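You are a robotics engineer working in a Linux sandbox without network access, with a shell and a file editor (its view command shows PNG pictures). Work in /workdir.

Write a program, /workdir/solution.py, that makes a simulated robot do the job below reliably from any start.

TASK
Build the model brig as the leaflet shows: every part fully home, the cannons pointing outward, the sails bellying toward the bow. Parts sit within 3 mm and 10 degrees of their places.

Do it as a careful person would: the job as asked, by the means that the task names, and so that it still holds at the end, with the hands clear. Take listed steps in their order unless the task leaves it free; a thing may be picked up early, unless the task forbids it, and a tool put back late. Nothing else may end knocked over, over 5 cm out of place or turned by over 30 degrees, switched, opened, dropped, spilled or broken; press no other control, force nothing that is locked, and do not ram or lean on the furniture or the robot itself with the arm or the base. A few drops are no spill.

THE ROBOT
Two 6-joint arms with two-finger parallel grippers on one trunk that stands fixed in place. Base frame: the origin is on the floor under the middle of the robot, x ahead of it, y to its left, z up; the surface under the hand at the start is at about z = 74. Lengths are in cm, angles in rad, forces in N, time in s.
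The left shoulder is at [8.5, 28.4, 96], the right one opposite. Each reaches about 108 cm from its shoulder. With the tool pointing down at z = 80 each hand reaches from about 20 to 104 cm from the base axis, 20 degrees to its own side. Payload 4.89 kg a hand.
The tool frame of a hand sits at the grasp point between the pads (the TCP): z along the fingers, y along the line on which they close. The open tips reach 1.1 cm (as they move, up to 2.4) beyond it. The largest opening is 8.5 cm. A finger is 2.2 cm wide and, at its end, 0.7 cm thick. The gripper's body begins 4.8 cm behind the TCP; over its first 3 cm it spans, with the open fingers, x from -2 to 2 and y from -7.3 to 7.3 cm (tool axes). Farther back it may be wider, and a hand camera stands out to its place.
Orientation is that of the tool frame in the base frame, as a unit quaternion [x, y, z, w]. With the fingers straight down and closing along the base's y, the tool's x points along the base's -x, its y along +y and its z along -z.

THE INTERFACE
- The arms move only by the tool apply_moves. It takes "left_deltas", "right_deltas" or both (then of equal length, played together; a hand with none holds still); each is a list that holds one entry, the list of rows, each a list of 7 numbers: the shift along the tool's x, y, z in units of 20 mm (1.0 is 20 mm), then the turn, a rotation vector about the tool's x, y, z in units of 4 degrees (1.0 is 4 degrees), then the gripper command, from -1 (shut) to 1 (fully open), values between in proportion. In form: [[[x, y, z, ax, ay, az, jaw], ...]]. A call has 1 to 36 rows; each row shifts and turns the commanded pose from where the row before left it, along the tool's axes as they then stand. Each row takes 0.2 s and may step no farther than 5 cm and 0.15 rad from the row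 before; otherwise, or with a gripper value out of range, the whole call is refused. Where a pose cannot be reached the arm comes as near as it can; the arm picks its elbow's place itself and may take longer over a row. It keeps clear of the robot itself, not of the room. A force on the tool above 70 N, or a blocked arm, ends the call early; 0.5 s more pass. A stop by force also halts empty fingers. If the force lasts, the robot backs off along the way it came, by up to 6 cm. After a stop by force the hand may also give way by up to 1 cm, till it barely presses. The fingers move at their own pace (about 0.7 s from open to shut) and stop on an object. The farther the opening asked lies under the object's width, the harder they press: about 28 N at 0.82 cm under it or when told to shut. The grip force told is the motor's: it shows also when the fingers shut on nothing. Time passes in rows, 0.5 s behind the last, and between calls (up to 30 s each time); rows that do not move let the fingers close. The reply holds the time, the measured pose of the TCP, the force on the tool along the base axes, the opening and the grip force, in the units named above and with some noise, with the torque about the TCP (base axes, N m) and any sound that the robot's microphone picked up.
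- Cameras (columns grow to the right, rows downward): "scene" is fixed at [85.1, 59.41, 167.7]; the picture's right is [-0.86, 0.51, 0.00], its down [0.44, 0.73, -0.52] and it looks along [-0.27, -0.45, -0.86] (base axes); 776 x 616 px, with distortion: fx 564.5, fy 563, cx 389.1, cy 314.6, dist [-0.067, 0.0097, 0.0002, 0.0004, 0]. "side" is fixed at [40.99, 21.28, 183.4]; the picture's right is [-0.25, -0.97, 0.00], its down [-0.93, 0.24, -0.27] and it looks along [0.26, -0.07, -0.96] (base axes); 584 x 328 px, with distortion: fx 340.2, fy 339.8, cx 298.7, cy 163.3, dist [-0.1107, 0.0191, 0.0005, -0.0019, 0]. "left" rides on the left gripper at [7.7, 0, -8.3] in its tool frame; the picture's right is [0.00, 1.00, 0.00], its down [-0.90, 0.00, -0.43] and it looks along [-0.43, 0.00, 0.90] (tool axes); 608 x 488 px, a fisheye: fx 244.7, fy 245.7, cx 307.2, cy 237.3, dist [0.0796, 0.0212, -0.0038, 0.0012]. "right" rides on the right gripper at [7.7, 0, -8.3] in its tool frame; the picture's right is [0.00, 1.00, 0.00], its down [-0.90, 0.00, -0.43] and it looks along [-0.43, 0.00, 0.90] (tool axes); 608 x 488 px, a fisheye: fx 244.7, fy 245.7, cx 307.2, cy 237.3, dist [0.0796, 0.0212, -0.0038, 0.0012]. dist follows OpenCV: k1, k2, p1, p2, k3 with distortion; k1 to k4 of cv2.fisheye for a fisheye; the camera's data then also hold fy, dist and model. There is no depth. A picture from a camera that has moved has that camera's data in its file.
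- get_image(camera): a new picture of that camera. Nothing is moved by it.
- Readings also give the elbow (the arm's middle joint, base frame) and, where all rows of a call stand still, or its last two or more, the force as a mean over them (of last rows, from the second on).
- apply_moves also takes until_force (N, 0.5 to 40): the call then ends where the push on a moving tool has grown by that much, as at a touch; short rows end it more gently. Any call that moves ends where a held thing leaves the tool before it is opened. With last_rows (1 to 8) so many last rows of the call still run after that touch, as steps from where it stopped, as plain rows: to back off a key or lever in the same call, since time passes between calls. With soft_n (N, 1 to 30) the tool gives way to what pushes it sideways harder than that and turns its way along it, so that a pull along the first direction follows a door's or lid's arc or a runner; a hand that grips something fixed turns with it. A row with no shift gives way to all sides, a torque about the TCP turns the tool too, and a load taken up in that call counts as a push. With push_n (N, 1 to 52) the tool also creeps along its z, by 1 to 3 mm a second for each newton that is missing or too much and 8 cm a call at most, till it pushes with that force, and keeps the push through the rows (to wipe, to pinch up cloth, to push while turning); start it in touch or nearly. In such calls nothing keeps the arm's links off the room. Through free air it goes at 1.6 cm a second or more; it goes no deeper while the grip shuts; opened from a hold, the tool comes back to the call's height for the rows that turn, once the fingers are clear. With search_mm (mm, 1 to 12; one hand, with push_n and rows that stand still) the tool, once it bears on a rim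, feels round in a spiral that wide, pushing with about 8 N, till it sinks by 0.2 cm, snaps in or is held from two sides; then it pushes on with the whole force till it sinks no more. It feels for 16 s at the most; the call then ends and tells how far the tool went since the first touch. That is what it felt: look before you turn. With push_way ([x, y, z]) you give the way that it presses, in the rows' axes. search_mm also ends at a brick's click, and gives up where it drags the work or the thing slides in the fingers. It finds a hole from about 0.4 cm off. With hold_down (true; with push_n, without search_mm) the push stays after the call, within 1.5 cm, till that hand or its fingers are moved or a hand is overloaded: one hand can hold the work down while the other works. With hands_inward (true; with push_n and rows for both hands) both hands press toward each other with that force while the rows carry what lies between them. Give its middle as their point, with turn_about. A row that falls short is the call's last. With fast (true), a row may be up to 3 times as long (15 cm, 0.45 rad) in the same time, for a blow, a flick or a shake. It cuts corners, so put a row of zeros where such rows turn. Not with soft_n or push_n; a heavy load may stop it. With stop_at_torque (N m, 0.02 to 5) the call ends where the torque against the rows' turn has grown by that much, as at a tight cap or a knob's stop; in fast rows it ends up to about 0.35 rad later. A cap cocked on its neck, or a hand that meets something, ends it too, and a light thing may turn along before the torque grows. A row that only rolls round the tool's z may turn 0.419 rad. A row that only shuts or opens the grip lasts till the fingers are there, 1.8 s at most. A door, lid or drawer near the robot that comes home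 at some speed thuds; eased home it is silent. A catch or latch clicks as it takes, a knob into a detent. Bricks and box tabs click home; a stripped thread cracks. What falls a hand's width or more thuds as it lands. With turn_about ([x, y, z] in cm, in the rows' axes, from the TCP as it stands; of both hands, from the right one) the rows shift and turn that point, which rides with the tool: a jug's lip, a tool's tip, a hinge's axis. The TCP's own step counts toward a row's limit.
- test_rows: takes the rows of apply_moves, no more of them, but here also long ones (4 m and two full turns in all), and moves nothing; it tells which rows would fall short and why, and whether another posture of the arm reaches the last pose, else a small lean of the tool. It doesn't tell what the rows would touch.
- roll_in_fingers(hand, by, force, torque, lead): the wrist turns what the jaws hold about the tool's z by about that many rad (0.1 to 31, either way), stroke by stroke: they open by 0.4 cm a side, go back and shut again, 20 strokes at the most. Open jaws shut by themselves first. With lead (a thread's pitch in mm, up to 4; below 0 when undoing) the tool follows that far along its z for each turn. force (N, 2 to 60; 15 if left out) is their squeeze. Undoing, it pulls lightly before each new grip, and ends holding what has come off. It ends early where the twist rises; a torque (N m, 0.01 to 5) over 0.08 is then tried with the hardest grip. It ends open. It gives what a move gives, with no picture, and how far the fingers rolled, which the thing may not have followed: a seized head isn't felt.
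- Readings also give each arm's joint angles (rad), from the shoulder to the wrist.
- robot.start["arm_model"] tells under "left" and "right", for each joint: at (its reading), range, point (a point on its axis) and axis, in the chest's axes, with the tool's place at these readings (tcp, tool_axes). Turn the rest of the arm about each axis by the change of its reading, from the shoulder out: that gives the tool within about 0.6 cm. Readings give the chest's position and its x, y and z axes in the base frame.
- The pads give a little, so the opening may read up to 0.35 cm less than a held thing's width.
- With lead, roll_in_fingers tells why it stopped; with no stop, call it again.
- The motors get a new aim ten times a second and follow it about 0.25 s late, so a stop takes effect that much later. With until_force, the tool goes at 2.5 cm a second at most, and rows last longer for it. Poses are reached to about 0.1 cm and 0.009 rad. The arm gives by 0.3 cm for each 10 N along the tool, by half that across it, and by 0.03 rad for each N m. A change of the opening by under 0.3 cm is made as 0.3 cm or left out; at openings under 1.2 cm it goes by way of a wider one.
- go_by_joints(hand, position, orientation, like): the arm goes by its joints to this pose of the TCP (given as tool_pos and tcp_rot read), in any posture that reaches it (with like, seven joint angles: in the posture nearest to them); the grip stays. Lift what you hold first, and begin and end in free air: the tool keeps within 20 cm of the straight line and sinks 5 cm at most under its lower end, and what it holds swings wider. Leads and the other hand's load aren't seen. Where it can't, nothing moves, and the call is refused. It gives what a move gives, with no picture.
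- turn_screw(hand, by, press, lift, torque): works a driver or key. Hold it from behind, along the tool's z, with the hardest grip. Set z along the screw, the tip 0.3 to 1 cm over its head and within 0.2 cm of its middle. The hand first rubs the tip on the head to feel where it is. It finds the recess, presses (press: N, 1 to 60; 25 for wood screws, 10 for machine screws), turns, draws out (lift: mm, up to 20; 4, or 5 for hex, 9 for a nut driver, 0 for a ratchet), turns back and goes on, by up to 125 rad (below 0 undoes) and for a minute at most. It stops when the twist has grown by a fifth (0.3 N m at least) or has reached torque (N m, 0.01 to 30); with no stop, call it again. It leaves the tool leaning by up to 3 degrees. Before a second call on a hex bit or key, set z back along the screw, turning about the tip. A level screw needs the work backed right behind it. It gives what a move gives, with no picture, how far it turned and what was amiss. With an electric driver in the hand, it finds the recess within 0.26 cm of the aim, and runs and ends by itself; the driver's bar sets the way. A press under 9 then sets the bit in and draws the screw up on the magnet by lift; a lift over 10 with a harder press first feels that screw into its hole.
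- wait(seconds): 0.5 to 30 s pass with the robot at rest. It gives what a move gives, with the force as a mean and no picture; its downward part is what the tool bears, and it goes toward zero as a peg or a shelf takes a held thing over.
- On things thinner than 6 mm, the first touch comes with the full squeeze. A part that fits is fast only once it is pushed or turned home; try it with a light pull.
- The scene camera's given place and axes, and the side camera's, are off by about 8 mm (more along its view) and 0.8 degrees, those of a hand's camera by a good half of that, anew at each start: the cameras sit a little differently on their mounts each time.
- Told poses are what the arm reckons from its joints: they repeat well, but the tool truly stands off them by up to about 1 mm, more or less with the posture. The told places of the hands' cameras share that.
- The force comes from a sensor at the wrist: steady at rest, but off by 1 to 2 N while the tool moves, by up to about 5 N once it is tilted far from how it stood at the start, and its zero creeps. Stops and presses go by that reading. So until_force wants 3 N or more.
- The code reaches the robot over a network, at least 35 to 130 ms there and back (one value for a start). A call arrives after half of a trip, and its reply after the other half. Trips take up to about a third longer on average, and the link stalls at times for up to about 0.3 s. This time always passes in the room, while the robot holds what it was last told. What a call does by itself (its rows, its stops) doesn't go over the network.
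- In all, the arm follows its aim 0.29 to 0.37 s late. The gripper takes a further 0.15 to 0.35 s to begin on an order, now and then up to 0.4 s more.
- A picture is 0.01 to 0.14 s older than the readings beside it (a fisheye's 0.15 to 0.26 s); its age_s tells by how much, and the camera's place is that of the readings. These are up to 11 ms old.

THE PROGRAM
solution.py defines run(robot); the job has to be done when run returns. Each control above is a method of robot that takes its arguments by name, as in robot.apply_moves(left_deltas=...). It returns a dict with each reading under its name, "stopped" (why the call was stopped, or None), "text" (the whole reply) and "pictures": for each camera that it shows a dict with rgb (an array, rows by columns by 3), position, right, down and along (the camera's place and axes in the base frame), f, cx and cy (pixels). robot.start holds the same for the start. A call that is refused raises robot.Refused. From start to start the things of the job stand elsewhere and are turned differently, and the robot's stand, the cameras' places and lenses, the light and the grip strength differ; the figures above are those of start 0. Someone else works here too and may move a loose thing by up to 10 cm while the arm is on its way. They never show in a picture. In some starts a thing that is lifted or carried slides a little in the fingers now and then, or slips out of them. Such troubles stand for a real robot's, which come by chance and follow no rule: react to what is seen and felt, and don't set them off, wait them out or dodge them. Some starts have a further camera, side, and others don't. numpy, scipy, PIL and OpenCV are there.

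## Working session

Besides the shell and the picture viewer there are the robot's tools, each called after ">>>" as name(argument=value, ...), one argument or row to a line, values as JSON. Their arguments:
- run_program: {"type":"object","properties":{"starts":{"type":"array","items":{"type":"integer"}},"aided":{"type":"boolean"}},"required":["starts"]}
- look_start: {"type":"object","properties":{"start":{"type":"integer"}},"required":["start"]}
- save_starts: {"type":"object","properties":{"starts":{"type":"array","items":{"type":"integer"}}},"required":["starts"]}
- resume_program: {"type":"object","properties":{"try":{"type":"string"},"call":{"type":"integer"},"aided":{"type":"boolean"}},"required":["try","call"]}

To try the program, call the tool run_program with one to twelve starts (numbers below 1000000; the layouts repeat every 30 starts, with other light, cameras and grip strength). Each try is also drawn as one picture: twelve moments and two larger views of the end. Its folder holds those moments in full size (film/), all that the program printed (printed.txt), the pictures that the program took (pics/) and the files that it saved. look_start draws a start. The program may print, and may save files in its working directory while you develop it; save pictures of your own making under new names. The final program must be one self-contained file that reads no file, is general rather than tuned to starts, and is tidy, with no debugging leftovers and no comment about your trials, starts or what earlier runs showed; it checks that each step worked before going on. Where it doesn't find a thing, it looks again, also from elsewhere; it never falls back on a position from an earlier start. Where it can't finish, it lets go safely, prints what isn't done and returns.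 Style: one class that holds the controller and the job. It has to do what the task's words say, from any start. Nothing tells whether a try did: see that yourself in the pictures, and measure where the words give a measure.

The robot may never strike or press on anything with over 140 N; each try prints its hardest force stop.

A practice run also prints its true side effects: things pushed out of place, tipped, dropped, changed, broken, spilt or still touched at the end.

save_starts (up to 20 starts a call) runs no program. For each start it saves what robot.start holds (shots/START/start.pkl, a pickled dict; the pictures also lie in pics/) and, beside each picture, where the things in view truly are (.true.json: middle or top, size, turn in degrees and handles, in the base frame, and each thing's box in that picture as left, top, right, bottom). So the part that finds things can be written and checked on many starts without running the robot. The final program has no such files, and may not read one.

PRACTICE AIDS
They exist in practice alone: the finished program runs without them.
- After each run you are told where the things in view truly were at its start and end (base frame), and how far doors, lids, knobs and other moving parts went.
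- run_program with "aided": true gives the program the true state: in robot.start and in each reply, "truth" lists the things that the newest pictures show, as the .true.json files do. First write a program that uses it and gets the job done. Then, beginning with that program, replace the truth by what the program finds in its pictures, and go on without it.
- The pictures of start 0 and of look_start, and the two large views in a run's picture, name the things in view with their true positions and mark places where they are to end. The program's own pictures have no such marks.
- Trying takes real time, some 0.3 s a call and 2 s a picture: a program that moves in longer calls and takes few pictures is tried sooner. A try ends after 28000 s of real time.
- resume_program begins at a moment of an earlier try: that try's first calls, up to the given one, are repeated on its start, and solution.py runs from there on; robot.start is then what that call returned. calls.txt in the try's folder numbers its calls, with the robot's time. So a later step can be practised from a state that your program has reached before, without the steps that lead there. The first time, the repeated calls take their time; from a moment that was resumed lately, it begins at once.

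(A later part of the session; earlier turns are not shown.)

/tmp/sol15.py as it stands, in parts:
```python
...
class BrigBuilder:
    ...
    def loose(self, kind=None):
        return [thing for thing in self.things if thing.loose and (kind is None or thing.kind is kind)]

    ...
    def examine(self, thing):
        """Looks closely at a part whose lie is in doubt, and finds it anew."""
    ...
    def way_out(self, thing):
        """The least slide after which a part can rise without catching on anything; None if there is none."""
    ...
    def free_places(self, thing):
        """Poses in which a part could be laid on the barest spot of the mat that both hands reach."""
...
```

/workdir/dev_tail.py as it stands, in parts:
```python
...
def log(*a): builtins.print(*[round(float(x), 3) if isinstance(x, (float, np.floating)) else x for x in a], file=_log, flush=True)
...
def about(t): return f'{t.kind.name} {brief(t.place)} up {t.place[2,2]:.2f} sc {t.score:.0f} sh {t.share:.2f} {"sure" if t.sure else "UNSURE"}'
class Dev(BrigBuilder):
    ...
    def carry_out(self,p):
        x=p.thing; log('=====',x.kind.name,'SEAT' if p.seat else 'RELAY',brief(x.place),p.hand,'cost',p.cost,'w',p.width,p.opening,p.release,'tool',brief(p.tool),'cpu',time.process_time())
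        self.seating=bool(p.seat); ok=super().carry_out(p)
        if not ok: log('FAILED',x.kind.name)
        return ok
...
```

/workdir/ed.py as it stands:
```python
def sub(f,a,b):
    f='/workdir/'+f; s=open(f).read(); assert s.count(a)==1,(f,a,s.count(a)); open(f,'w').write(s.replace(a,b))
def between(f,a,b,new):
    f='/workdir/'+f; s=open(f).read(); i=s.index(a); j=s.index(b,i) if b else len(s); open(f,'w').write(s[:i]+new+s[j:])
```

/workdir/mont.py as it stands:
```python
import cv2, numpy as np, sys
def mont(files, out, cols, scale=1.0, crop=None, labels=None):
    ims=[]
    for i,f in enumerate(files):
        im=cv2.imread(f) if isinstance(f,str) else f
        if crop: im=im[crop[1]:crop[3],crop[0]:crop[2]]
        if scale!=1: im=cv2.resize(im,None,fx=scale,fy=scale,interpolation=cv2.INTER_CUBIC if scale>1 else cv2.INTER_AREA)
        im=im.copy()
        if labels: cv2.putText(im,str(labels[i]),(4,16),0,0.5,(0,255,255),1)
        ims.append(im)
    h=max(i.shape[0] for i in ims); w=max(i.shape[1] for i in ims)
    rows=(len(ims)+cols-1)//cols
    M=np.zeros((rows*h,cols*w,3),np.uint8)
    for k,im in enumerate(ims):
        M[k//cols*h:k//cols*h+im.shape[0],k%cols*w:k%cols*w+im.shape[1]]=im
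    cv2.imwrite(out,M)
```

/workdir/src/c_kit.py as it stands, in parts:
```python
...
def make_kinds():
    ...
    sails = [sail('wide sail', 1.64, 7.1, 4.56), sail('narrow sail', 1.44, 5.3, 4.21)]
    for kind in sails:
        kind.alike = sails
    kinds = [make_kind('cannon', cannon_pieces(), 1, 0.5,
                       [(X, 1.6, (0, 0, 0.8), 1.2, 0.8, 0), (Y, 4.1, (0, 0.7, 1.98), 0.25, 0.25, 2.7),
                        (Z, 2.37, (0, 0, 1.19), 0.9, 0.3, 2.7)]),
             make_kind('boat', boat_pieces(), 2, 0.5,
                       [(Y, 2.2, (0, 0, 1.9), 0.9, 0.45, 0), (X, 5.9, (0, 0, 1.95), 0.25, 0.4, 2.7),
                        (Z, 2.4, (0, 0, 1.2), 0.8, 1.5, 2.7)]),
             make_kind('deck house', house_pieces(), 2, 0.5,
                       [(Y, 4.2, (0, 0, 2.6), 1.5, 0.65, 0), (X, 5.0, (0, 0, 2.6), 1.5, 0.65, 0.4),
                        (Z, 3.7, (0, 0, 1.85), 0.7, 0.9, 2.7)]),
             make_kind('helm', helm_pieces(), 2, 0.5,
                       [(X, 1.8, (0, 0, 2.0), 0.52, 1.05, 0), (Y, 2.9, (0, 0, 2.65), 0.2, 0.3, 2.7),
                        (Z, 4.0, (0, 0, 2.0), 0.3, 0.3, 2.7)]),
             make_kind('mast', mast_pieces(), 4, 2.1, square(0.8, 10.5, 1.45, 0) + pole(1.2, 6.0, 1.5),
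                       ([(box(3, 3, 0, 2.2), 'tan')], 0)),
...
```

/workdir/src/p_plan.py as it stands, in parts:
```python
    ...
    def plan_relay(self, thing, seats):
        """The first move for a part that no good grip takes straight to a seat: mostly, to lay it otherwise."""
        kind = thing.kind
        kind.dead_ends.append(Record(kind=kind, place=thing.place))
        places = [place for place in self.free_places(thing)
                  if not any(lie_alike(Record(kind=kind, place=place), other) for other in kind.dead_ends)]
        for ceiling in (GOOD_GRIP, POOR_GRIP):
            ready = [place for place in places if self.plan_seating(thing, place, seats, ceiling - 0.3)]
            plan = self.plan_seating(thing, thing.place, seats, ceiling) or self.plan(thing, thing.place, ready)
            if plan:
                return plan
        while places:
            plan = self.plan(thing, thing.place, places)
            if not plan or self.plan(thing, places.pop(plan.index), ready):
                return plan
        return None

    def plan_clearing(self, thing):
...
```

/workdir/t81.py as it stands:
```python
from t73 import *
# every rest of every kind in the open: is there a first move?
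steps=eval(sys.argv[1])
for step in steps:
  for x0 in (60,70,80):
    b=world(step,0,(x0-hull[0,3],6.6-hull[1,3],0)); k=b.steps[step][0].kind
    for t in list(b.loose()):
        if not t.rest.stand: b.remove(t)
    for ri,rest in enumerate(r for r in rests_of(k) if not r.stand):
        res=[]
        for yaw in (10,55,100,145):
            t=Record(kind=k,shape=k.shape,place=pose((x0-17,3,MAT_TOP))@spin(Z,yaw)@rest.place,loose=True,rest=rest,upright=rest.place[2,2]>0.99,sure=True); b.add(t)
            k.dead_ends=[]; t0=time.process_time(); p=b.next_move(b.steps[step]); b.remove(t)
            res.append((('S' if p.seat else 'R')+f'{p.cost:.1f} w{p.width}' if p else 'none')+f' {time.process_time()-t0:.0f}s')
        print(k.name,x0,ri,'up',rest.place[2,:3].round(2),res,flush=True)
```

```bash
cd /workdir; pkill -f t80.py; python3 - <<'E'
from ed import sub
sub('src/c_kit.py',"""                        (Z, 2.4, (0, 0, 1.2), 0.8, 1.5, 2.7)]),""","""                        (Z, 2.4, (0, 0, 1.2), 0.8, 1.5, 2.7), (X, 3.6, (0, 0, 0.57), 0.9, 0.57, 2.7)]),""")
E
cat t61.py | head -20; cat mk.sh
```

```text
from fin import *
import lib
def setup(run):
    P=pics(run); M,hull=mounts(P)
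    views=[view(p,M[p['cam']]) for p in P[2:22]]
    for v in views:
        tool=v.told@inverse(CAMPOSE); v.screens=[(hand_solid(8.5).screen,tool)]
    mat=find_mat(views,hull); lf,m=find_leaflet(views,mat)
    others=[(make_shape(hull_pieces(),0.5),hull)]+[(make_shape(leaflet_pieces(),1.2),lf)]*(m>0.6)
    return P,M,hull,views,mat,others
CAMPOSE=pose(CAMERA); CAMPOSE[:3,:3]=Rotation.from_matrix(np.c_[[0,1,0],[-0.9,0,-0.43],[-0.43,0,0.9]]).as_matrix()
if __name__=='__main__':
    P,M,hull,views,mat,others=setup(sys.argv[1]); kinds=make_kinds()
    wanted=[s.kind for st in make_seats(kinds) for s in st]
    mp=lib.make_part; made=[]
    def mp2(*a): t=mp(*a); made.append(t); return t
    lib.make_part=mp2; bo=lib.best_of
    def bo2(rivals,*a):
        made.clear(); pre=[(g.rest.kind.name,round(g.score),g.at[:2].round(1)) for g in rivals]; b=bo(rivals,*a)
        if 'sail' in b.kind.name:
#!/bin/bash
cd /workdir; cat src/a_*.py dev_head.py src/[b-y]_*.py dev_tail.py > solution.py; python3 -m py_compile solution.py
```

```bash
cd /workdir; cat lib.py | head; sed -i 's/for x0 in (60,70,80)/for x0 in (62,78)/' t81.py; timeout 570 python3 t81.py "[1,0,3]" > sA.txt & timeout 570 python3 t81.py "[4,6,8]" > sB.txt; wait; cat sA.txt sB.txt
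```

```text
import glob,pickle,json,time,sys
exec(''.join(open(f).read() for f in sorted(glob.glob('/workdir/src/[a-y]_*.py'))))
from mont import mont
np.set_printoptions(precision=3,suppress=True,linewidth=160)
def load(run): return pickle.load(open(f'/workdir/runs/{run}/shots.pkl','rb'))
def tool_of(r,h):
    p=pose(r[h+'_tool_pos']); p[:3,:3]=Rotation.from_quat(r[h+'_tcp_rot']).as_matrix(); return p
def overlay(v,items,size=300,half=None,flip=False,centre=None):
    uvs=[project(v,carry(pl,outline(sh,carry(inverse(pl),v.pose[:3,3]))[0])) for sh,pl in items]
    uv=uvs[0] if len(uvs) and len(uvs[0]) else np.array([[300.,240]])
boat 62 0 up [ 0.   -0.99  0.12] ['R4.4 w5.9 1s', 'R4.4 w5.9 1s', 'R4.5 w5.9 1s', 'R4.4 w5.9 1s']
boat 62 1 up [-0. -0. -1.] ['none 16s', 'R5.3 w3.6 15s', 'R5.3 w3.6 17s', 'R5.6 w3.6 16s']
boat 62 2 up [0. 0. 1.] ['S0.1 w2.2 0s', 'S0.1 w2.2 0s', 'S0.1 w2.2 0s', 'S0.1 w2.2 0s']
boat 78 0 up [ 0.   -0.99  0.12] ['R4.4 w5.9 1s', 'R4.4 w5.9 1s', 'R4.4 w5.9 1s', 'R4.4 w5.9 1s']
boat 78 1 up [-0. -0. -1.] ['none 14s', 'R5.3 w3.6 13s', 'R5.3 w3.6 14s', 'R5.4 w3.6 14s']
boat 78 2 up [0. 0. 1.] ['S0.2 w2.2 0s', 'S0.2 w2.2 0s', 'S0.2 w2.2 0s', 'S0.2 w2.2 0s']
cannon 62 0 up [-1.  0.  0.] ['R2.8 w4.1 13s', 'R4.8 w4.1 3s', 'R4.7 w4.1 2s', 'R4.8 w4.1 3s']
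cannon 62 1 up [1. 0. 0.] ['R4.8 w4.1 3s', 'R4.6 w4.1 3s', 'R4.6 w4.1 3s', 'S5.5 w4.1 13s']
cannon 62 2 up [-0.8   0.   -0.59] ['R3.9 w4.1 13s', 'R3.9 w4.1 13s', 'R4.0 w4.1 13s', 'R4.0 w4.1 12s']
cannon 62 3 up [ 0.8   0.   -0.59] ['R4.0 w4.1 13s', 'R4.0 w4.1 12s', 'R4.0 w4.1 12s', 'R3.9 w4.1 12s']
cannon 62 4 up [0. 0. 1.] ['S0.6 w1.6 0s', 'S0.6 w1.6 0s', 'S0.6 w1.6 0s', 'S0.6 w1.6 0s']
cannon 62 5 up [0.   1.   0.08] ['S2.6 w1.6 1s', 'R2.6 w1.6 3s', 'S3.5 w1.6 14s', 'R2.6 w1.6 4s']
cannon 78 0 up [-1.  0.  0.] ['R2.8 w2.37 12s', 'R4.8 w4.1 3s', 'R4.6 w4.1 3s', 'R4.6 w4.1 3s']
cannon 78 1 up [1. 0. 0.] ['R4.8 w4.1 3s', 'R4.6 w4.1 3s', 'R4.6 w4.1 3s', 'S5.6 w4.1 12s']
cannon 78 2 up [-0.8   0.   -0.59] ['R4.0 w4.1 12s', 'R4.0 w4.1 12s', 'R4.0 w4.1 11s', 'R4.0 w4.1 11s']
cannon 78 3 up [ 0.8   0.   -0.59] ['R4.0 w4.1 11s', 'R4.0 w4.1 11s', 'R4.0 w4.1 11s', 'R4.0 w4.1 11s']
cannon 78 4 up [0. 0. 1.] ['S0.7 w1.6 0s', 'S0.7 w1.6 0s', 'S0.7 w1.6 0s', 'S0.7 w1.6 0s']
cannon 78 5 up [0.   1.   0.08] ['R2.2 w1.6 3s', 'R2.7 w1.6 3s', 'S3.5 w1.6 12s', 'R2.6 w1.6 3s']
helm 62 0 up [-1.  0.  0.] ['R2.8 w2.9 10s', 'R5.0 w2.9 3s', 'R4.7 w2.9 3s', 'R4.8 w2.9 3s']
helm 62 1 up [ 0.   -1.    0.08] ['S2.2 w1.8 0s', 'S2.5 w1.8 0s', 'S2.4 w1.8 1s', 'S2.1 w1.8 0s']
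helm 62 2 up [-0.61 -0.78 -0.18] ['R3.8 w4.0 3s', 'R3.8 w4.0 3s', 'R3.8 w4.0 3s', 'R3.8 w4.0 3s']
helm 62 3 up [ 0.61 -0.78 -0.18] ['R3.8 w4.0 3s', 'R3.8 w4.0 3s', 'R3.8 w4.0 3s', 'R3.8 w4.0 3s']
helm 62 4 up [0. 0. 1.] ['S0.4 w1.8 0s', 'S0.3 w1.8 0s', 'S0.4 w1.8 0s', 'S0.3 w1.8 0s']
helm 78 0 up [-1.  0.  0.] ['R2.8 w4.0 7s', 'R5.1 w2.9 2s', 'R4.6 w2.9 2s', 'R4.6 w2.9 2s']
helm 78 1 up [ 0.   -1.    0.08] ['S2.1 w1.8 0s', 'S2.4 w1.8 0s', 'S2.2 w1.8 0s', 'S2.2 w1.8 0s']
helm 78 2 up [-0.61 -0.78 -0.18] ['R3.8 w4.0 2s', 'R3.8 w4.0 2s', 'R3.8 w4.0 2s', 'R3.8 w4.0 2s']
helm 78 3 up [ 0.61 -0.78 -0.18] ['R3.8 w4.0 2s', 'R3.8 w4.0 2s', 'R3.8 w4.0 2s', 'R3.8 w4.0 2s']
helm 78 4 up [0. 0. 1.] ['S0.4 w1.8 0s', 'S0.4 w1.8 0s', 'S0.4 w1.8 0s', 'S0.4 w1.8 0s']
mast 62 0 up [-1.    0.   -0.02] ['S4.2 w1.2 2s', 'S4.2 w1.2 1s', 'S2.6 w0.8 0s', 'S2.7 w0.8 1s']
mast 78 0 up [-1.    0.   -0.02] ['S4.3 w1.2 1s', 'S4.3 w1.2 1s', 'S2.4 w0.8 0s', 'S2.4 w0.8 0s']
topmast 62 0 up [ 0.98 -0.11 -0.15] ['S2.6 w0.6 1s', 'R3.8 w1.6 2s', 'R3.8 w1.6 2s', 'R1.7 w0.92 6s']
topmast 62 1 up [-0.92 -0.38 -0.13] ['R2.2 w0.92 6s', 'R4.4 w1.6 2s', 'R4.4 w1.6 2s', 'R2.9 w0.6 2s']
topmast 62 2 up [-0.79  0.6  -0.12] ['R1.8 w0.92 7s', 'R1.8 w0.92 7s', 'R1.8 w0.92 6s', 'R4.0 w0.92 2s']
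topmast 62 3 up [0. 0. 1.] ['S0.1 w0.6 0s', 'S0.1 w0.6 0s', 'S0.1 w0.6 0s', 'S0.1 w0.6 0s']
topmast 78 0 up [ 0.98 -0.11 -0.15] ['S2.5 w0.6 1s', 'R3.8 w1.6 2s', 'R3.8 w1.6 2s', 'R1.8 w0.92 7s']
topmast 78 1 up [-0.92 -0.38 -0.13] ['R2.3 w0.92 6s', 'R4.4 w1.6 2s', 'R4.4 w1.6 2s', 'R2.9 w0.6 2s']
topmast 78 2 up [-0.79  0.6  -0.12] ['R1.8 w0.92 6s', 'R1.8 w0.92 6s', 'R1.8 w0.92 6s', 'R4.0 w0.92 2s']
topmast 78 3 up [0. 0. 1.] ['S0.2 w0.6 0s', 'S0.2 w0.6 0s', 'S0.2 w0.6 0s', 'S0.2 w0.6 0s']
pennant 62 0 up [0. 1. 0.] ['R2.8 w1.4 3s', 'R0.3 w1.4 7s', 'R0.4 w1.4 7s', 'R0.4 w1.4 7s']
pennant 62 1 up [ 0. -1.  0.] ['R2.8 w1.4 3s', 'R3.3 w1.4 3s', 'R3.2 w1.4 3s', 'S2.5 w1.4 0s']
pennant 62 2 up [1. 0. 0.] ['R3.3 w1.4 3s', 'R2.8 w1.4 3s', 'S2.6 w1.4 0s', 'R0.4 w1.4 8s']
pennant 62 3 up [0. 0. 1.] ['S0.2 w1.4 0s', 'S0.3 w1.4 0s', 'S0.3 w1.4 0s', 'S0.2 w1.4 0s']
pennant 62 4 up [-0.78  0.    0.63] ['S1.4 w1.4 0s', 'S1.6 w1.4 1s', 'S1.2 w1.4 0s', 'S1.2 w1.4 0s']
pennant 78 0 up [0. 1. 0.] ['R2.8 w1.4 3s', 'R0.4 w1.4 7s', 'R0.4 w1.4 7s', 'R0.4 w1.4 7s']
pennant 78 1 up [ 0. -1.  0.] ['S2.6 w1.4 0s', 'S2.6 w1.4 0s', 'R3.3 w1.4 3s', 'S2.6 w1.4 0s']
pennant 78 2 up [1. 0. 0.] ['R3.3 w1.4 3s', 'R2.8 w1.4 3s', 'R2.8 w1.4 3s', 'R0.4 w1.4 7s']
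pennant 78 3 up [0. 0. 1.] ['S0.4 w1.4 0s', 'S0.4 w1.4 0s', 'S0.4 w1.4 0s', 'S0.4 w1.4 0s']
pennant 78 4 up [-0.78  0.    0.63] ['S1.4 w1.4 0s', 'S1.7 w1.4 0s', 'S1.2 w1.4 0s', 'S1.2 w1.4 0s']
```

```bash
cd /workdir; python3 - <<'E'
from ed import sub
sub('src/p_plan.py',"""        while places:
            plan = self.plan(thing, thing.place, places)
            if not plan or self.plan(thing, places.pop(plan.index), ready):
                return plan
        return None
""","""        easiest = plan = self.plan(thing, thing.place, places) if ready else None
        while plan and not self.plan(thing, places.pop(plan.index), ready):
            plan = self.plan(thing, thing.place, places)
        return plan or easiest
""")
E
cat dev_tail.py; timeout 500 python3 t80.py "[(1,(-20,8),(-22,22),[0])]"
```

```text
import pickle, time, builtins, traceback
np.set_printoptions(precision=2, suppress=True, linewidth=200)
_log = open('log.txt', 'w')
def log(*a): builtins.print(*[round(float(x), 3) if isinstance(x, (float, np.floating)) else x for x in a], file=_log, flush=True)
NAMES={'ship cannon':'cannon','ship boat':'boat','ship helm':'helm','thick mast':'mast'}
def truth_place(x):
    n=NAMES.get(x['name'],x['name']); c=x['centre']; z=x['foot_top_z'][0]; p=pose((c[0],c[1],z))@spin(Z,x['yaw'])
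    if n=='cannon': p=p@spin(Z,180)@pose((0,-0.75,0))
    if n=='pennant': p=p@pose((-1.3,0,0))
    if 'sail' in n:
        p=p@pose((-0.8,0,0)); p[2,3]=x['foot_top_z'][1]-1.72
    return n,p
def brief(p): return f'{p[:3,3]} {np.degrees(turn_of(p)).round(1)}'

class Spy:
    def __init__(s, robot): s.r=robot; s.start=robot.start; s.Refused=robot.Refused; s.n=0; s.shots=[]; s.cases=[]; s.truth={}; s.last=robot.start; s.keep(robot.start); s.t=0
    def keep(s, r):
        for x in r.get('truth') or []: s.truth[x['name'],tuple(x['centre'])]=x
    def apply_moves(s, **k):
        r=s.r.apply_moves(**k); s.n+=1; h='left' if 'left_deltas' in k else 'right'; s.last=r
        o={a:b for a,b in k.items() if 'deltas' not in a and a!='push_way'}
        log(f"  [{s.n}] t={r['clock']:.0f}",h[0],len(k[h+'_deltas'][0]),o or '',np.array(r[h+'_tool_pos']),'F',r[h+'_contact_force'],'w',r[h+'_grip_width'],(r['stopped'] or '')[:150])
        for k2 in r:
            if 'sound' in k2 or 'heard' in k2: log('SOUND',k2,r[k2])
        return r
    def get_image(s, camera):
        r=s.r.get_image(camera=camera); s.n+=1; s.keep(r)
        p=dict(r['pictures'][camera]); p['cam']=camera; p['last']={k:v for k,v in s.last.items() if k not in('pictures','arm_model','truth')}; p['truth']=r.get('truth'); p['n']=s.n
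        p['rgb']=cv2.imencode('.png',p['rgb'],[cv2.IMWRITE_PNG_COMPRESSION,1])[1]
        s.shots.append(p); log(f'  [{s.n}] picture',len(s.shots)-1,camera)
        return r

def show(x): return brief(x) if isinstance(x,np.ndarray) and x.shape==(4,4) else x
def about(t): return f'{t.kind.name} {brief(t.place)} up {t.place[2,2]:.2f} sc {t.score:.0f} sh {t.share:.2f} {"sure" if t.sure else "UNSURE"}'
class Dev(BrigBuilder):
    def note(self,*a):
        if a[0] is not None: log(*map(show,a))
    def snap(self,hand):
        v=super().snap(hand); v.n=len(self.robot.shots)-1; s=self.robot.shots[-1]
        s['world']=[(t.kind.name if t.kind else 'hull' if t is self.hull else None,t.place.copy(),t.loose) for t in self.things]
        s['load']=self.load[hand] and (self.load[hand].kind.name,self.load[hand].grip.copy())
        return v
    def refit_load(self,hand,view,below):
        a=self.load[hand].grip; super().refit_load(hand,view,below); b=self.load[hand].grip
        log('refit_load',0,'shift',b[:3,3]-a[:3,3],'turn',np.degrees(turn_of(b@inverse(a))))
    def discover(self,views,ground,kind=None):
        m=[k.name for k in self.missing()]
        self.robot.cases.append(dict(views=[v.n for v in views],low=ground.low,high=ground.high,kind=kind and kind.name,missing=m,mat=self.mat,world=[(t.kind.name if t.kind else t.shape.pieces,t.place) for t in self.things]))
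        f=super().discover(views,ground,kind); log('DISCOVER',len(views),'views, case',len(self.robot.cases)-1,'views, missing',m if len(m)<9 else len(m),'cpu',time.process_time())
        for t in f: log('   found',about(t))
        return f
    def forget_gone(self,views):
        g=super().forget_gone(views)
        if g: log('GONE',[about(t) for t in g])
        return g
    def carry_out(self,p):
        x=p.thing; log('=====',x.kind.name,'SEAT' if p.seat else 'RELAY',brief(x.place),p.hand,'cost',p.cost,'w',p.width,p.opening,p.release,'tool',brief(p.tool),'cpu',time.process_time())
        self.seating=bool(p.seat); ok=super().carry_out(p)
        if not ok: log('FAILED',x.kind.name)
        return ok
    def go(self,hand,goal):
        x=self.load[hand]
        if 'DROP' in globals() and x and self.seating and x.kind.name not in self.dropped:
            self.dropped.add(x.kind.name); poses=self.route(hand,goal)
            if poses and self.rng.random()<DROP:
                n=max(2,int(len(poses)*self.rng.uniform(*WHEN))); self.follow(hand,poses[:n])
                log('DROPPING',x.kind.name,'rel hull',(self.tool(hand)@x.grip-self.hull.place)[:3,3]); self.set_jaw(hand,x.width+2.5); self.set_jaw(hand,0); return False
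        return super().go(hand,goal)
    def push_home(self,hand,place,search):
        x,up=self.load[hand],place[:3,2]; mode='plain'
        if 'SPOIL' in globals() and x.kind.name not in self.spoilt:
            self.spoilt.add(x.kind.name); mode=self.rng.choice(['plain','search','leave'],p=SPOIL if x.kind.depth<1 else (0.5,0.5,0))
            if mode!='plain':
                a=self.rng.normal()*0.5+self.rng.choice([0,np.pi]); t=self.tool(hand); r=self.rng.uniform(0.12,0.25)+0.15*(mode=='leave')
                d=r*(np.cos(a)*unit(np.cross(t[:3,1],up))+np.sin(a)*t[:3,1]*(mode=='search' or self.rng.random()<0.4)); log('SPOIL',mode,d); self.settle_at(hand,nudged(t,d),up)
        if mode!='leave': return super().push_home(hand,place,search)
        self.move(hand,nudged(self.tool(hand),-1.4*up),0.12,until_force=6); self.press(hand,-up,10); self.press(hand,-up,2); return True
    def push_free(self,thing):
        log('PUSH_FREE',about(thing)); ok=super().push_free(thing); log('PUSHED_FREE',ok,brief(thing.place)); return ok
    def step_out(self,hand):
        ok=super().step_out(hand); log('STEP_OUT',ok); return ok
    def route(self,hand,goal):
        r=super().route(hand,goal)
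        if not r: log('NO ROUTE',hand,brief(goal))
        return r
for _n in ('examine','rescan','sweep','refind_ship','set_down','inspect'):
    def _f(self,*a,_n=_n,**k): log(_n.upper()); return getattr(BrigBuilder,_n)(self,*a,**k)
    setattr(Dev,_n,_f)
def run(robot):
    spy=Spy(robot); d=Dev(spy)
    if 'SKIP' in globals():
        d.inspect=lambda:0; fill=d.fill
        d.fill=lambda seats: seats[0].kind.name in SKIP or fill(seats[:1] if 'ONE' in globals() else seats)
    d.dropped=set(); d.spoilt=set(); d.rng=np.random.default_rng(int(1000*sum(robot.start['left_tool_pos']))+sum(int(p['rgb'].sum()) for p in robot.start['pictures'].values()))
    if 'DROP' in globals():
        fill0=d.fill; d.inspect=lambda:0
        def fill1(seats):
            ok=fill0(seats)
            if not ok: log('STEP FAILED',seats[0].kind.name)
            return ok or not seats[0].kind.stand and not seats[0].under
        d.fill=fill1
    if 'CLOSE' in globals():
        ins=d.inspect
        def ins1():
            ok=ins(); log('CLOSE')
            for s in d.seats[:7]+d.seats[-2:]:
                if s.part: d.shows(s.part,[],s.part.clarity/3)
            return ok
        d.inspect=ins1
    try: d.build()
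    except Exception: log(traceback.format_exc()); raise
    finally:
        for i in range(0,len(spy.shots),60): pickle.dump(spy.shots[i:i+60],open(f'shots{i//60:02d}.pkl','wb'))
        pickle.dump(dict(shots=[],cases=spy.cases,mount=d.mount,hull=d.hull.place,mat=d.mat,truth=list(spy.truth.values())),open('shots.pkl','wb')); log('cpu',time.process_time())
ok   boat (1, 60, 11.6, 1454) rest1 [-12.   8.] Rl0.4 Rl0.3 Rl0.3 Rr5.5 Rl4.7 Sl0.1
ok   boat (1, 65, 16.6, 1504) rest1 [-7. 19.] Rl2.9 Rr5.8 Rr4.7 Sr0.2
ok   boat (1, 70, 6.6, 1509) rest1 [-11. -10.] Rl0.4 Rl0.4 Rl0.4 Rl5.4 Rr4.6 Sl0.1
ok   boat (1, 75, 1.6, 1529) rest1 [-11.  -5.] Rl0.5 Rl5.3 Rl4.9 Sl0.2
FAIL boat (1, 80, 6.6, 1579) rest2 [  4. -18.] NOPLAN
FAIL boat (1, 80, 11.6, 1594) rest2 [  2. -19.] NOPLAN
Counter({(1, True): 23, (1, False): 2}) 473.073209322
```

```bash
cd /workdir; python3 - <<'E'
from ed import sub
sub('dev_tail.py',"""    if 'CLOSE' in globals():""","""    if 'FLIP' in globals():
        fill2=d.fill
        def fill3(seats):
            k=seats[0].kind
            for _ in range(5*(k.name in FLIP)):
                for t in d.loose(k):
                    if not t.sure: d.examine(t)
                if not d.loose(k): break
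                t=d.loose(k)[0]; log('FLIP',about(t))
                if t.place[2,2]<-0.5: break
                t.pull=d.way_out(t); places=d.free_places(t); over=[p for p in places if p[2,2]<-0.5]
                p=d.plan(t,t.place,over) or d.plan(t,t.place,[p for p in places if abs(p[2,2])<0.5 and d.plan(t,p,over)]) or d.plan(t,t.place,places[d.rng.integers(8)::8])
                if p: d.carry_out(p)
            log('FLIP DONE'); return fill2(seats)
        d.fill=fill3
    if 'CLOSE' in globals():""")
E
echo "FLIP=('boat','deck house'); SKIP=('helm','mast','wide sail','topmast','narrow sail','pennant')" > dev_head.py; ./mk.sh
```

```text
(no output)
```

>>> run_program(
  starts=[1071,1072,1073,1074],
)

```text
start 1071: the program ran to its end; ended at 817 s after 415 calls; force stops 0; side effects: none; picture: runs/043_start1071/film.png
truly, at the start (base frame, cm): ship cannon middle [44.1, 27.1, 76.1], turned -177.0 degrees; ship cannon middle [61.5, 59.1, 75.3], turned -3.0 degrees; ship cannon middle [50.7, 25.0, 76.1], turned -88.0 degrees; ship cannon middle [50.9, 20.6, 76.1], turned 60.0 degrees; deck house middle [44.0, 3.0, 76.7], turned -67.0 degrees; ship boat middle [51.5, 11.5, 76.0], turned -84.0 degrees; ship helm middle [54.6, 1.9, 76.8], turned 135.0 degrees; thick mast middle [71.0, -17.0, 80.9], turned -90.0 degrees; wide sail middle [68.0, 51.2, 78.9], turned -90.0 degrees; topmast middle [53.8, -26.3, 79.5], turned -62.0 degrees; narrow sail middle [52.0, 51.2, 79.1], turned -90.0 degrees; pennant middle [52.1, -12.2, 76.8], turned -127.0 degrees; thick mast middle [71.0, -24.0, 80.9], turned -90.0 degrees; wide sail middle [68.0, 43.7, 78.9], turned -90.0 degrees; topmast middle [44.9, -20.3, 79.5], turned 120.0 degrees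; narrow sail middle [52.0, 43.7, 79.1], turned -90.0 degrees
truly, at the end (base frame, cm): ship cannon middle [68.7, 19.5, 82.9], turned 90.0 degrees; ship cannon middle [61.4, 19.5, 82.9], turned -90.0 degrees; ship cannon middle [61.3, 11.0, 82.9], turned -90.0 degrees; ship cannon middle [68.7, 11.0, 82.9], turned 90.0 degrees; deck house middle [65.0, 28.3, 83.5], turned -90.0 degrees; ship boat middle [65.0, 15.3, 82.8], turned -90.0 degrees; ship helm middle [54.6, 1.9, 76.8], turned 135.0 degrees; thick mast middle [71.0, -17.0, 80.9], turned -90.0 degrees; wide sail middle [68.0, 51.2, 78.9], turned -90.0 degrees; topmast middle [53.8, -26.3, 79.5], turned -62.0 degrees; narrow sail middle [52.0, 51.2, 79.1], turned -90.0 degrees; pennant middle [52.1, -12.2, 76.8], turned -127.0 degrees; thick mast middle [71.0, -24.0, 80.9], turned -90.0 degrees; wide sail middle [68.0, 43.7, 78.9], turned -90.0 degrees; topmast middle [44.9, -20.3, 79.5], turned 120.0 degrees; narrow sail middle [52.0, 43.7, 79.1], turned -90.0 degrees
Not fitted: helm, mast, mast, wide sail, wide sail, topmast, topmast, narrow sail, narrow sail, pennant, pennant

start 1072: the program ran to its end; ended at 777 s after 376 calls; force stops 0; side effects: none; picture: runs/043_start1072/film.png
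truly, at the start (base frame, cm): ship cannon middle [64.5, 19.3, 76.1], turned -52.0 degrees; ship cannon middle [60.7, 4.6, 76.1], turned -140.0 degrees; ship cannon middle [70.6, 12.1, 76.1], turned 10.0 degrees; ship cannon middle [64.7, 13.4, 76.1], turned -15.0 degrees; deck house middle [59.7, -9.1, 76.7], turned 14.0 degrees; ship boat middle [66.5, 1.5, 76.0], turned -84.0 degrees; ship helm middle [66.5, -8.7, 76.8], turned 130.0 degrees; thick mast middle [86.0, -27.0, 80.9], turned -90.0 degrees; wide sail middle [83.0, 41.2, 78.9], turned -90.0 degrees; topmast middle [67.3, -33.0, 79.5], turned -14.0 degrees; narrow sail middle [67.0, 41.2, 79.1], turned -90.0 degrees; pennant middle [73.1, -37.2, 76.8], turned -92.0 degrees; thick mast middle [86.0, -34.0, 80.9], turned -90.0 degrees; wide sail middle [83.0, 33.7, 78.9], turned -90.0 degrees; topmast middle [59.1, -26.6, 79.5], turned -83.0 degrees; narrow sail middle [67.0, 33.7, 79.1], turned -90.0 degrees
truly, at the end (base frame, cm): ship cannon middle [76.2, 1.0, 82.9], turned -90.0 degrees; ship cannon middle [76.3, 9.5, 82.9], turned -90.0 degrees; ship cannon middle [83.7, 1.0, 82.9], turned 91.0 degrees; ship cannon middle [83.7, 9.5, 82.9], turned 90.0 degrees; deck house middle [80.0, 18.3, 83.5], turned -90.0 degrees; ship boat middle [80.0, 5.2, 82.8], turned -90.0 degrees; ship helm middle [66.5, -8.7, 76.8], turned 130.0 degrees; thick mast middle [86.0, -27.0, 80.9], turned -90.0 degrees; wide sail middle [83.0, 41.2, 78.9], turned -90.0 degrees; topmast middle [67.3, -33.0, 79.5], turned -14.0 degrees; narrow sail middle [67.0, 41.2, 79.1], turned -90.0 degrees; pennant middle [73.1, -37.2, 76.8], turned -92.0 degrees; thick mast middle [86.0, -34.0, 80.9], turned -90.0 degrees;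 wide sail middle [83.0, 33.7, 78.9], turned -90.0 degrees; topmast middle [59.1, -26.6, 79.5], turned -83.0 degrees; narrow sail middle [67.0, 33.7, 79.1], turned -90.0 degrees
Not fitted: helm, mast, mast, wide sail, wide sail, topmast, topmast, narrow sail, narrow sail, pennant, pennant

start 1073: the program ran to its end; ended at 757 s after 356 calls; force stops 0; side effects: none; picture: runs/043_start1073/film.png
truly, at the start (base frame, cm): ship cannon middle [43.3, 10.4, 76.1], turned -64.0 degrees; ship cannon middle [42.6, 17.0, 76.1], turned -52.0 degrees; ship cannon middle [51.4, 4.5, 76.1], turned 120.0 degrees; ship cannon middle [50.7, -0.6, 76.1], turned -81.0 degrees; deck house middle [47.1, -17.5, 76.7], turned -7.0 degrees; ship boat middle [53.7, -8.1, 76.0], turned 89.0 degrees; ship helm middle [59.6, -52.7, 74.9], turned 135.0 degrees; thick mast middle [71.0, -37.0, 80.9], turned -90.0 degrees; wide sail middle [68.0, 31.2, 78.9], turned -90.0 degrees; topmast middle [59.7, -45.2, 79.5], turned 14.0 degrees; narrow sail middle [52.0, 31.2, 79.1], turned -90.0 degrees; pennant middle [48.6, -43.8, 76.8], turned -47.0 degrees; thick mast middle [71.0, -44.0, 80.9], turned -90.0 degrees; wide sail middle [68.0, 23.7, 78.9], turned -90.0 degrees; topmast middle [76.3, -32.2, 79.5], turned -5.0 degrees; narrow sail middle [52.0, 23.7, 79.1], turned -90.0 degrees
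truly, at the end (base frame, cm): ship cannon middle [68.0, -0.3, 82.9], turned 91.0 degrees; ship cannon middle [60.6, -0.4, 82.9], turned -89.0 degrees; ship cannon middle [68.1, -8.8, 82.9], turned 91.0 degrees; ship cannon middle [60.8, -8.9, 82.9], turned -89.0 degrees; deck house middle [64.1, 8.5, 83.5], turned -90.0 degrees; ship boat middle [64.4, -4.6, 82.8], turned 91.0 degrees; ship helm middle [59.6, -52.7, 74.9], turned 135.0 degrees; thick mast middle [71.0, -37.0, 80.9], turned -90.0 degrees; wide sail middle [68.0, 31.2, 78.9], turned -90.0 degrees; topmast middle [59.7, -45.2, 79.5], turned 14.0 degrees; narrow sail middle [52.0, 31.2, 79.1], turned -90.0 degrees; pennant middle [48.6, -43.8, 76.8], turned -47.0 degrees; thick mast middle [71.0, -44.0, 80.9], turned -90.0 degrees; wide sail middle [68.0, 23.7, 78.9], turned -90.0 degrees; topmast middle [76.3, -32.2, 79.5], turned -5.0 degrees; narrow sail middle [52.0, 23.7, 79.1], turned -90.0 degrees
Not fitted: helm, mast, mast, wide sail, wide sail, topmast, topmast, narrow sail, narrow sail, pennant, pennant

start 1074: the program ran to its end; ended at 795 s after 369 calls; force stops 0; side effects: none; picture: runs/043_start1074/film.png
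truly, at the start (base frame, cm): ship cannon middle [76.0, 49.7, 75.3], turned -68.0 degrees; ship cannon middle [55.5, -9.7, 76.1], turned 40.0 degrees; ship cannon middle [55.4, 1.4, 76.1], turned 8.0 degrees; ship cannon middle [55.7, 13.8, 76.1], turned -44.0 degrees; deck house middle [43.8, -15.6, 76.7], turned 94.0 degrees; ship boat middle [51.5, 1.5, 76.0], turned -84.0 degrees; ship helm middle [50.5, -8.9, 76.8], turned 3.0 degrees; thick mast middle [71.0, -27.0, 80.9], turned -90.0 degrees; wide sail middle [68.0, 41.2, 78.9], turned -90.0 degrees; topmast middle [54.7, -21.6, 79.5], turned 139.0 degrees; narrow sail middle [52.0, 41.2, 79.1], turned -90.0 degrees; pennant middle [48.8, -26.0, 76.8], turned -17.0 degrees; thick mast middle [71.0, -34.0, 80.9], turned -90.0 degrees; wide sail middle [68.0, 33.7, 78.9], turned -90.0 degrees; topmast middle [45.3, -32.4, 79.5], turned -128.0 degrees; narrow sail middle [52.0, 33.7, 79.1], turned -90.0 degrees
truly, at the end (base frame, cm): ship cannon middle [61.3, 1.0, 82.9], turned -91.0 degrees; ship cannon middle [68.7, 9.5, 82.9], turned 90.0 degrees; ship cannon middle [68.7, 1.0, 82.9], turned 90.0 degrees; ship cannon middle [61.3, 9.5, 82.9], turned -90.0 degrees; deck house middle [65.0, 18.3, 83.5], turned 90.0 degrees; ship boat middle [65.0, 5.2, 82.8], turned -90.0 degrees; ship helm middle [50.5, -8.9, 76.8], turned 3.0 degrees; thick mast middle [71.0, -27.0, 80.9], turned -90.0 degrees; wide sail middle [68.0, 41.2, 78.9], turned -90.0 degrees; topmast middle [54.7, -21.6, 79.5], turned 139.0 degrees; narrow sail middle [52.0, 41.2, 79.1], turned -90.0 degrees; pennant middle [48.9, -26.0, 76.8], turned -17.0 degrees; thick mast middle [71.0, -34.0, 80.9], turned -90.0 degrees; wide sail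 middle [68.0, 33.7, 78.9], turned -90.0 degrees; topmast middle [45.3, -32.4, 79.5], turned -128.0 degrees; narrow sail middle [52.0, 33.7, 79.1], turned -90.0 degrees
Not fitted: helm, mast, mast, wide sail, wide sail, topmast, topmast, narrow sail, narrow sail, pennant, pennant
```

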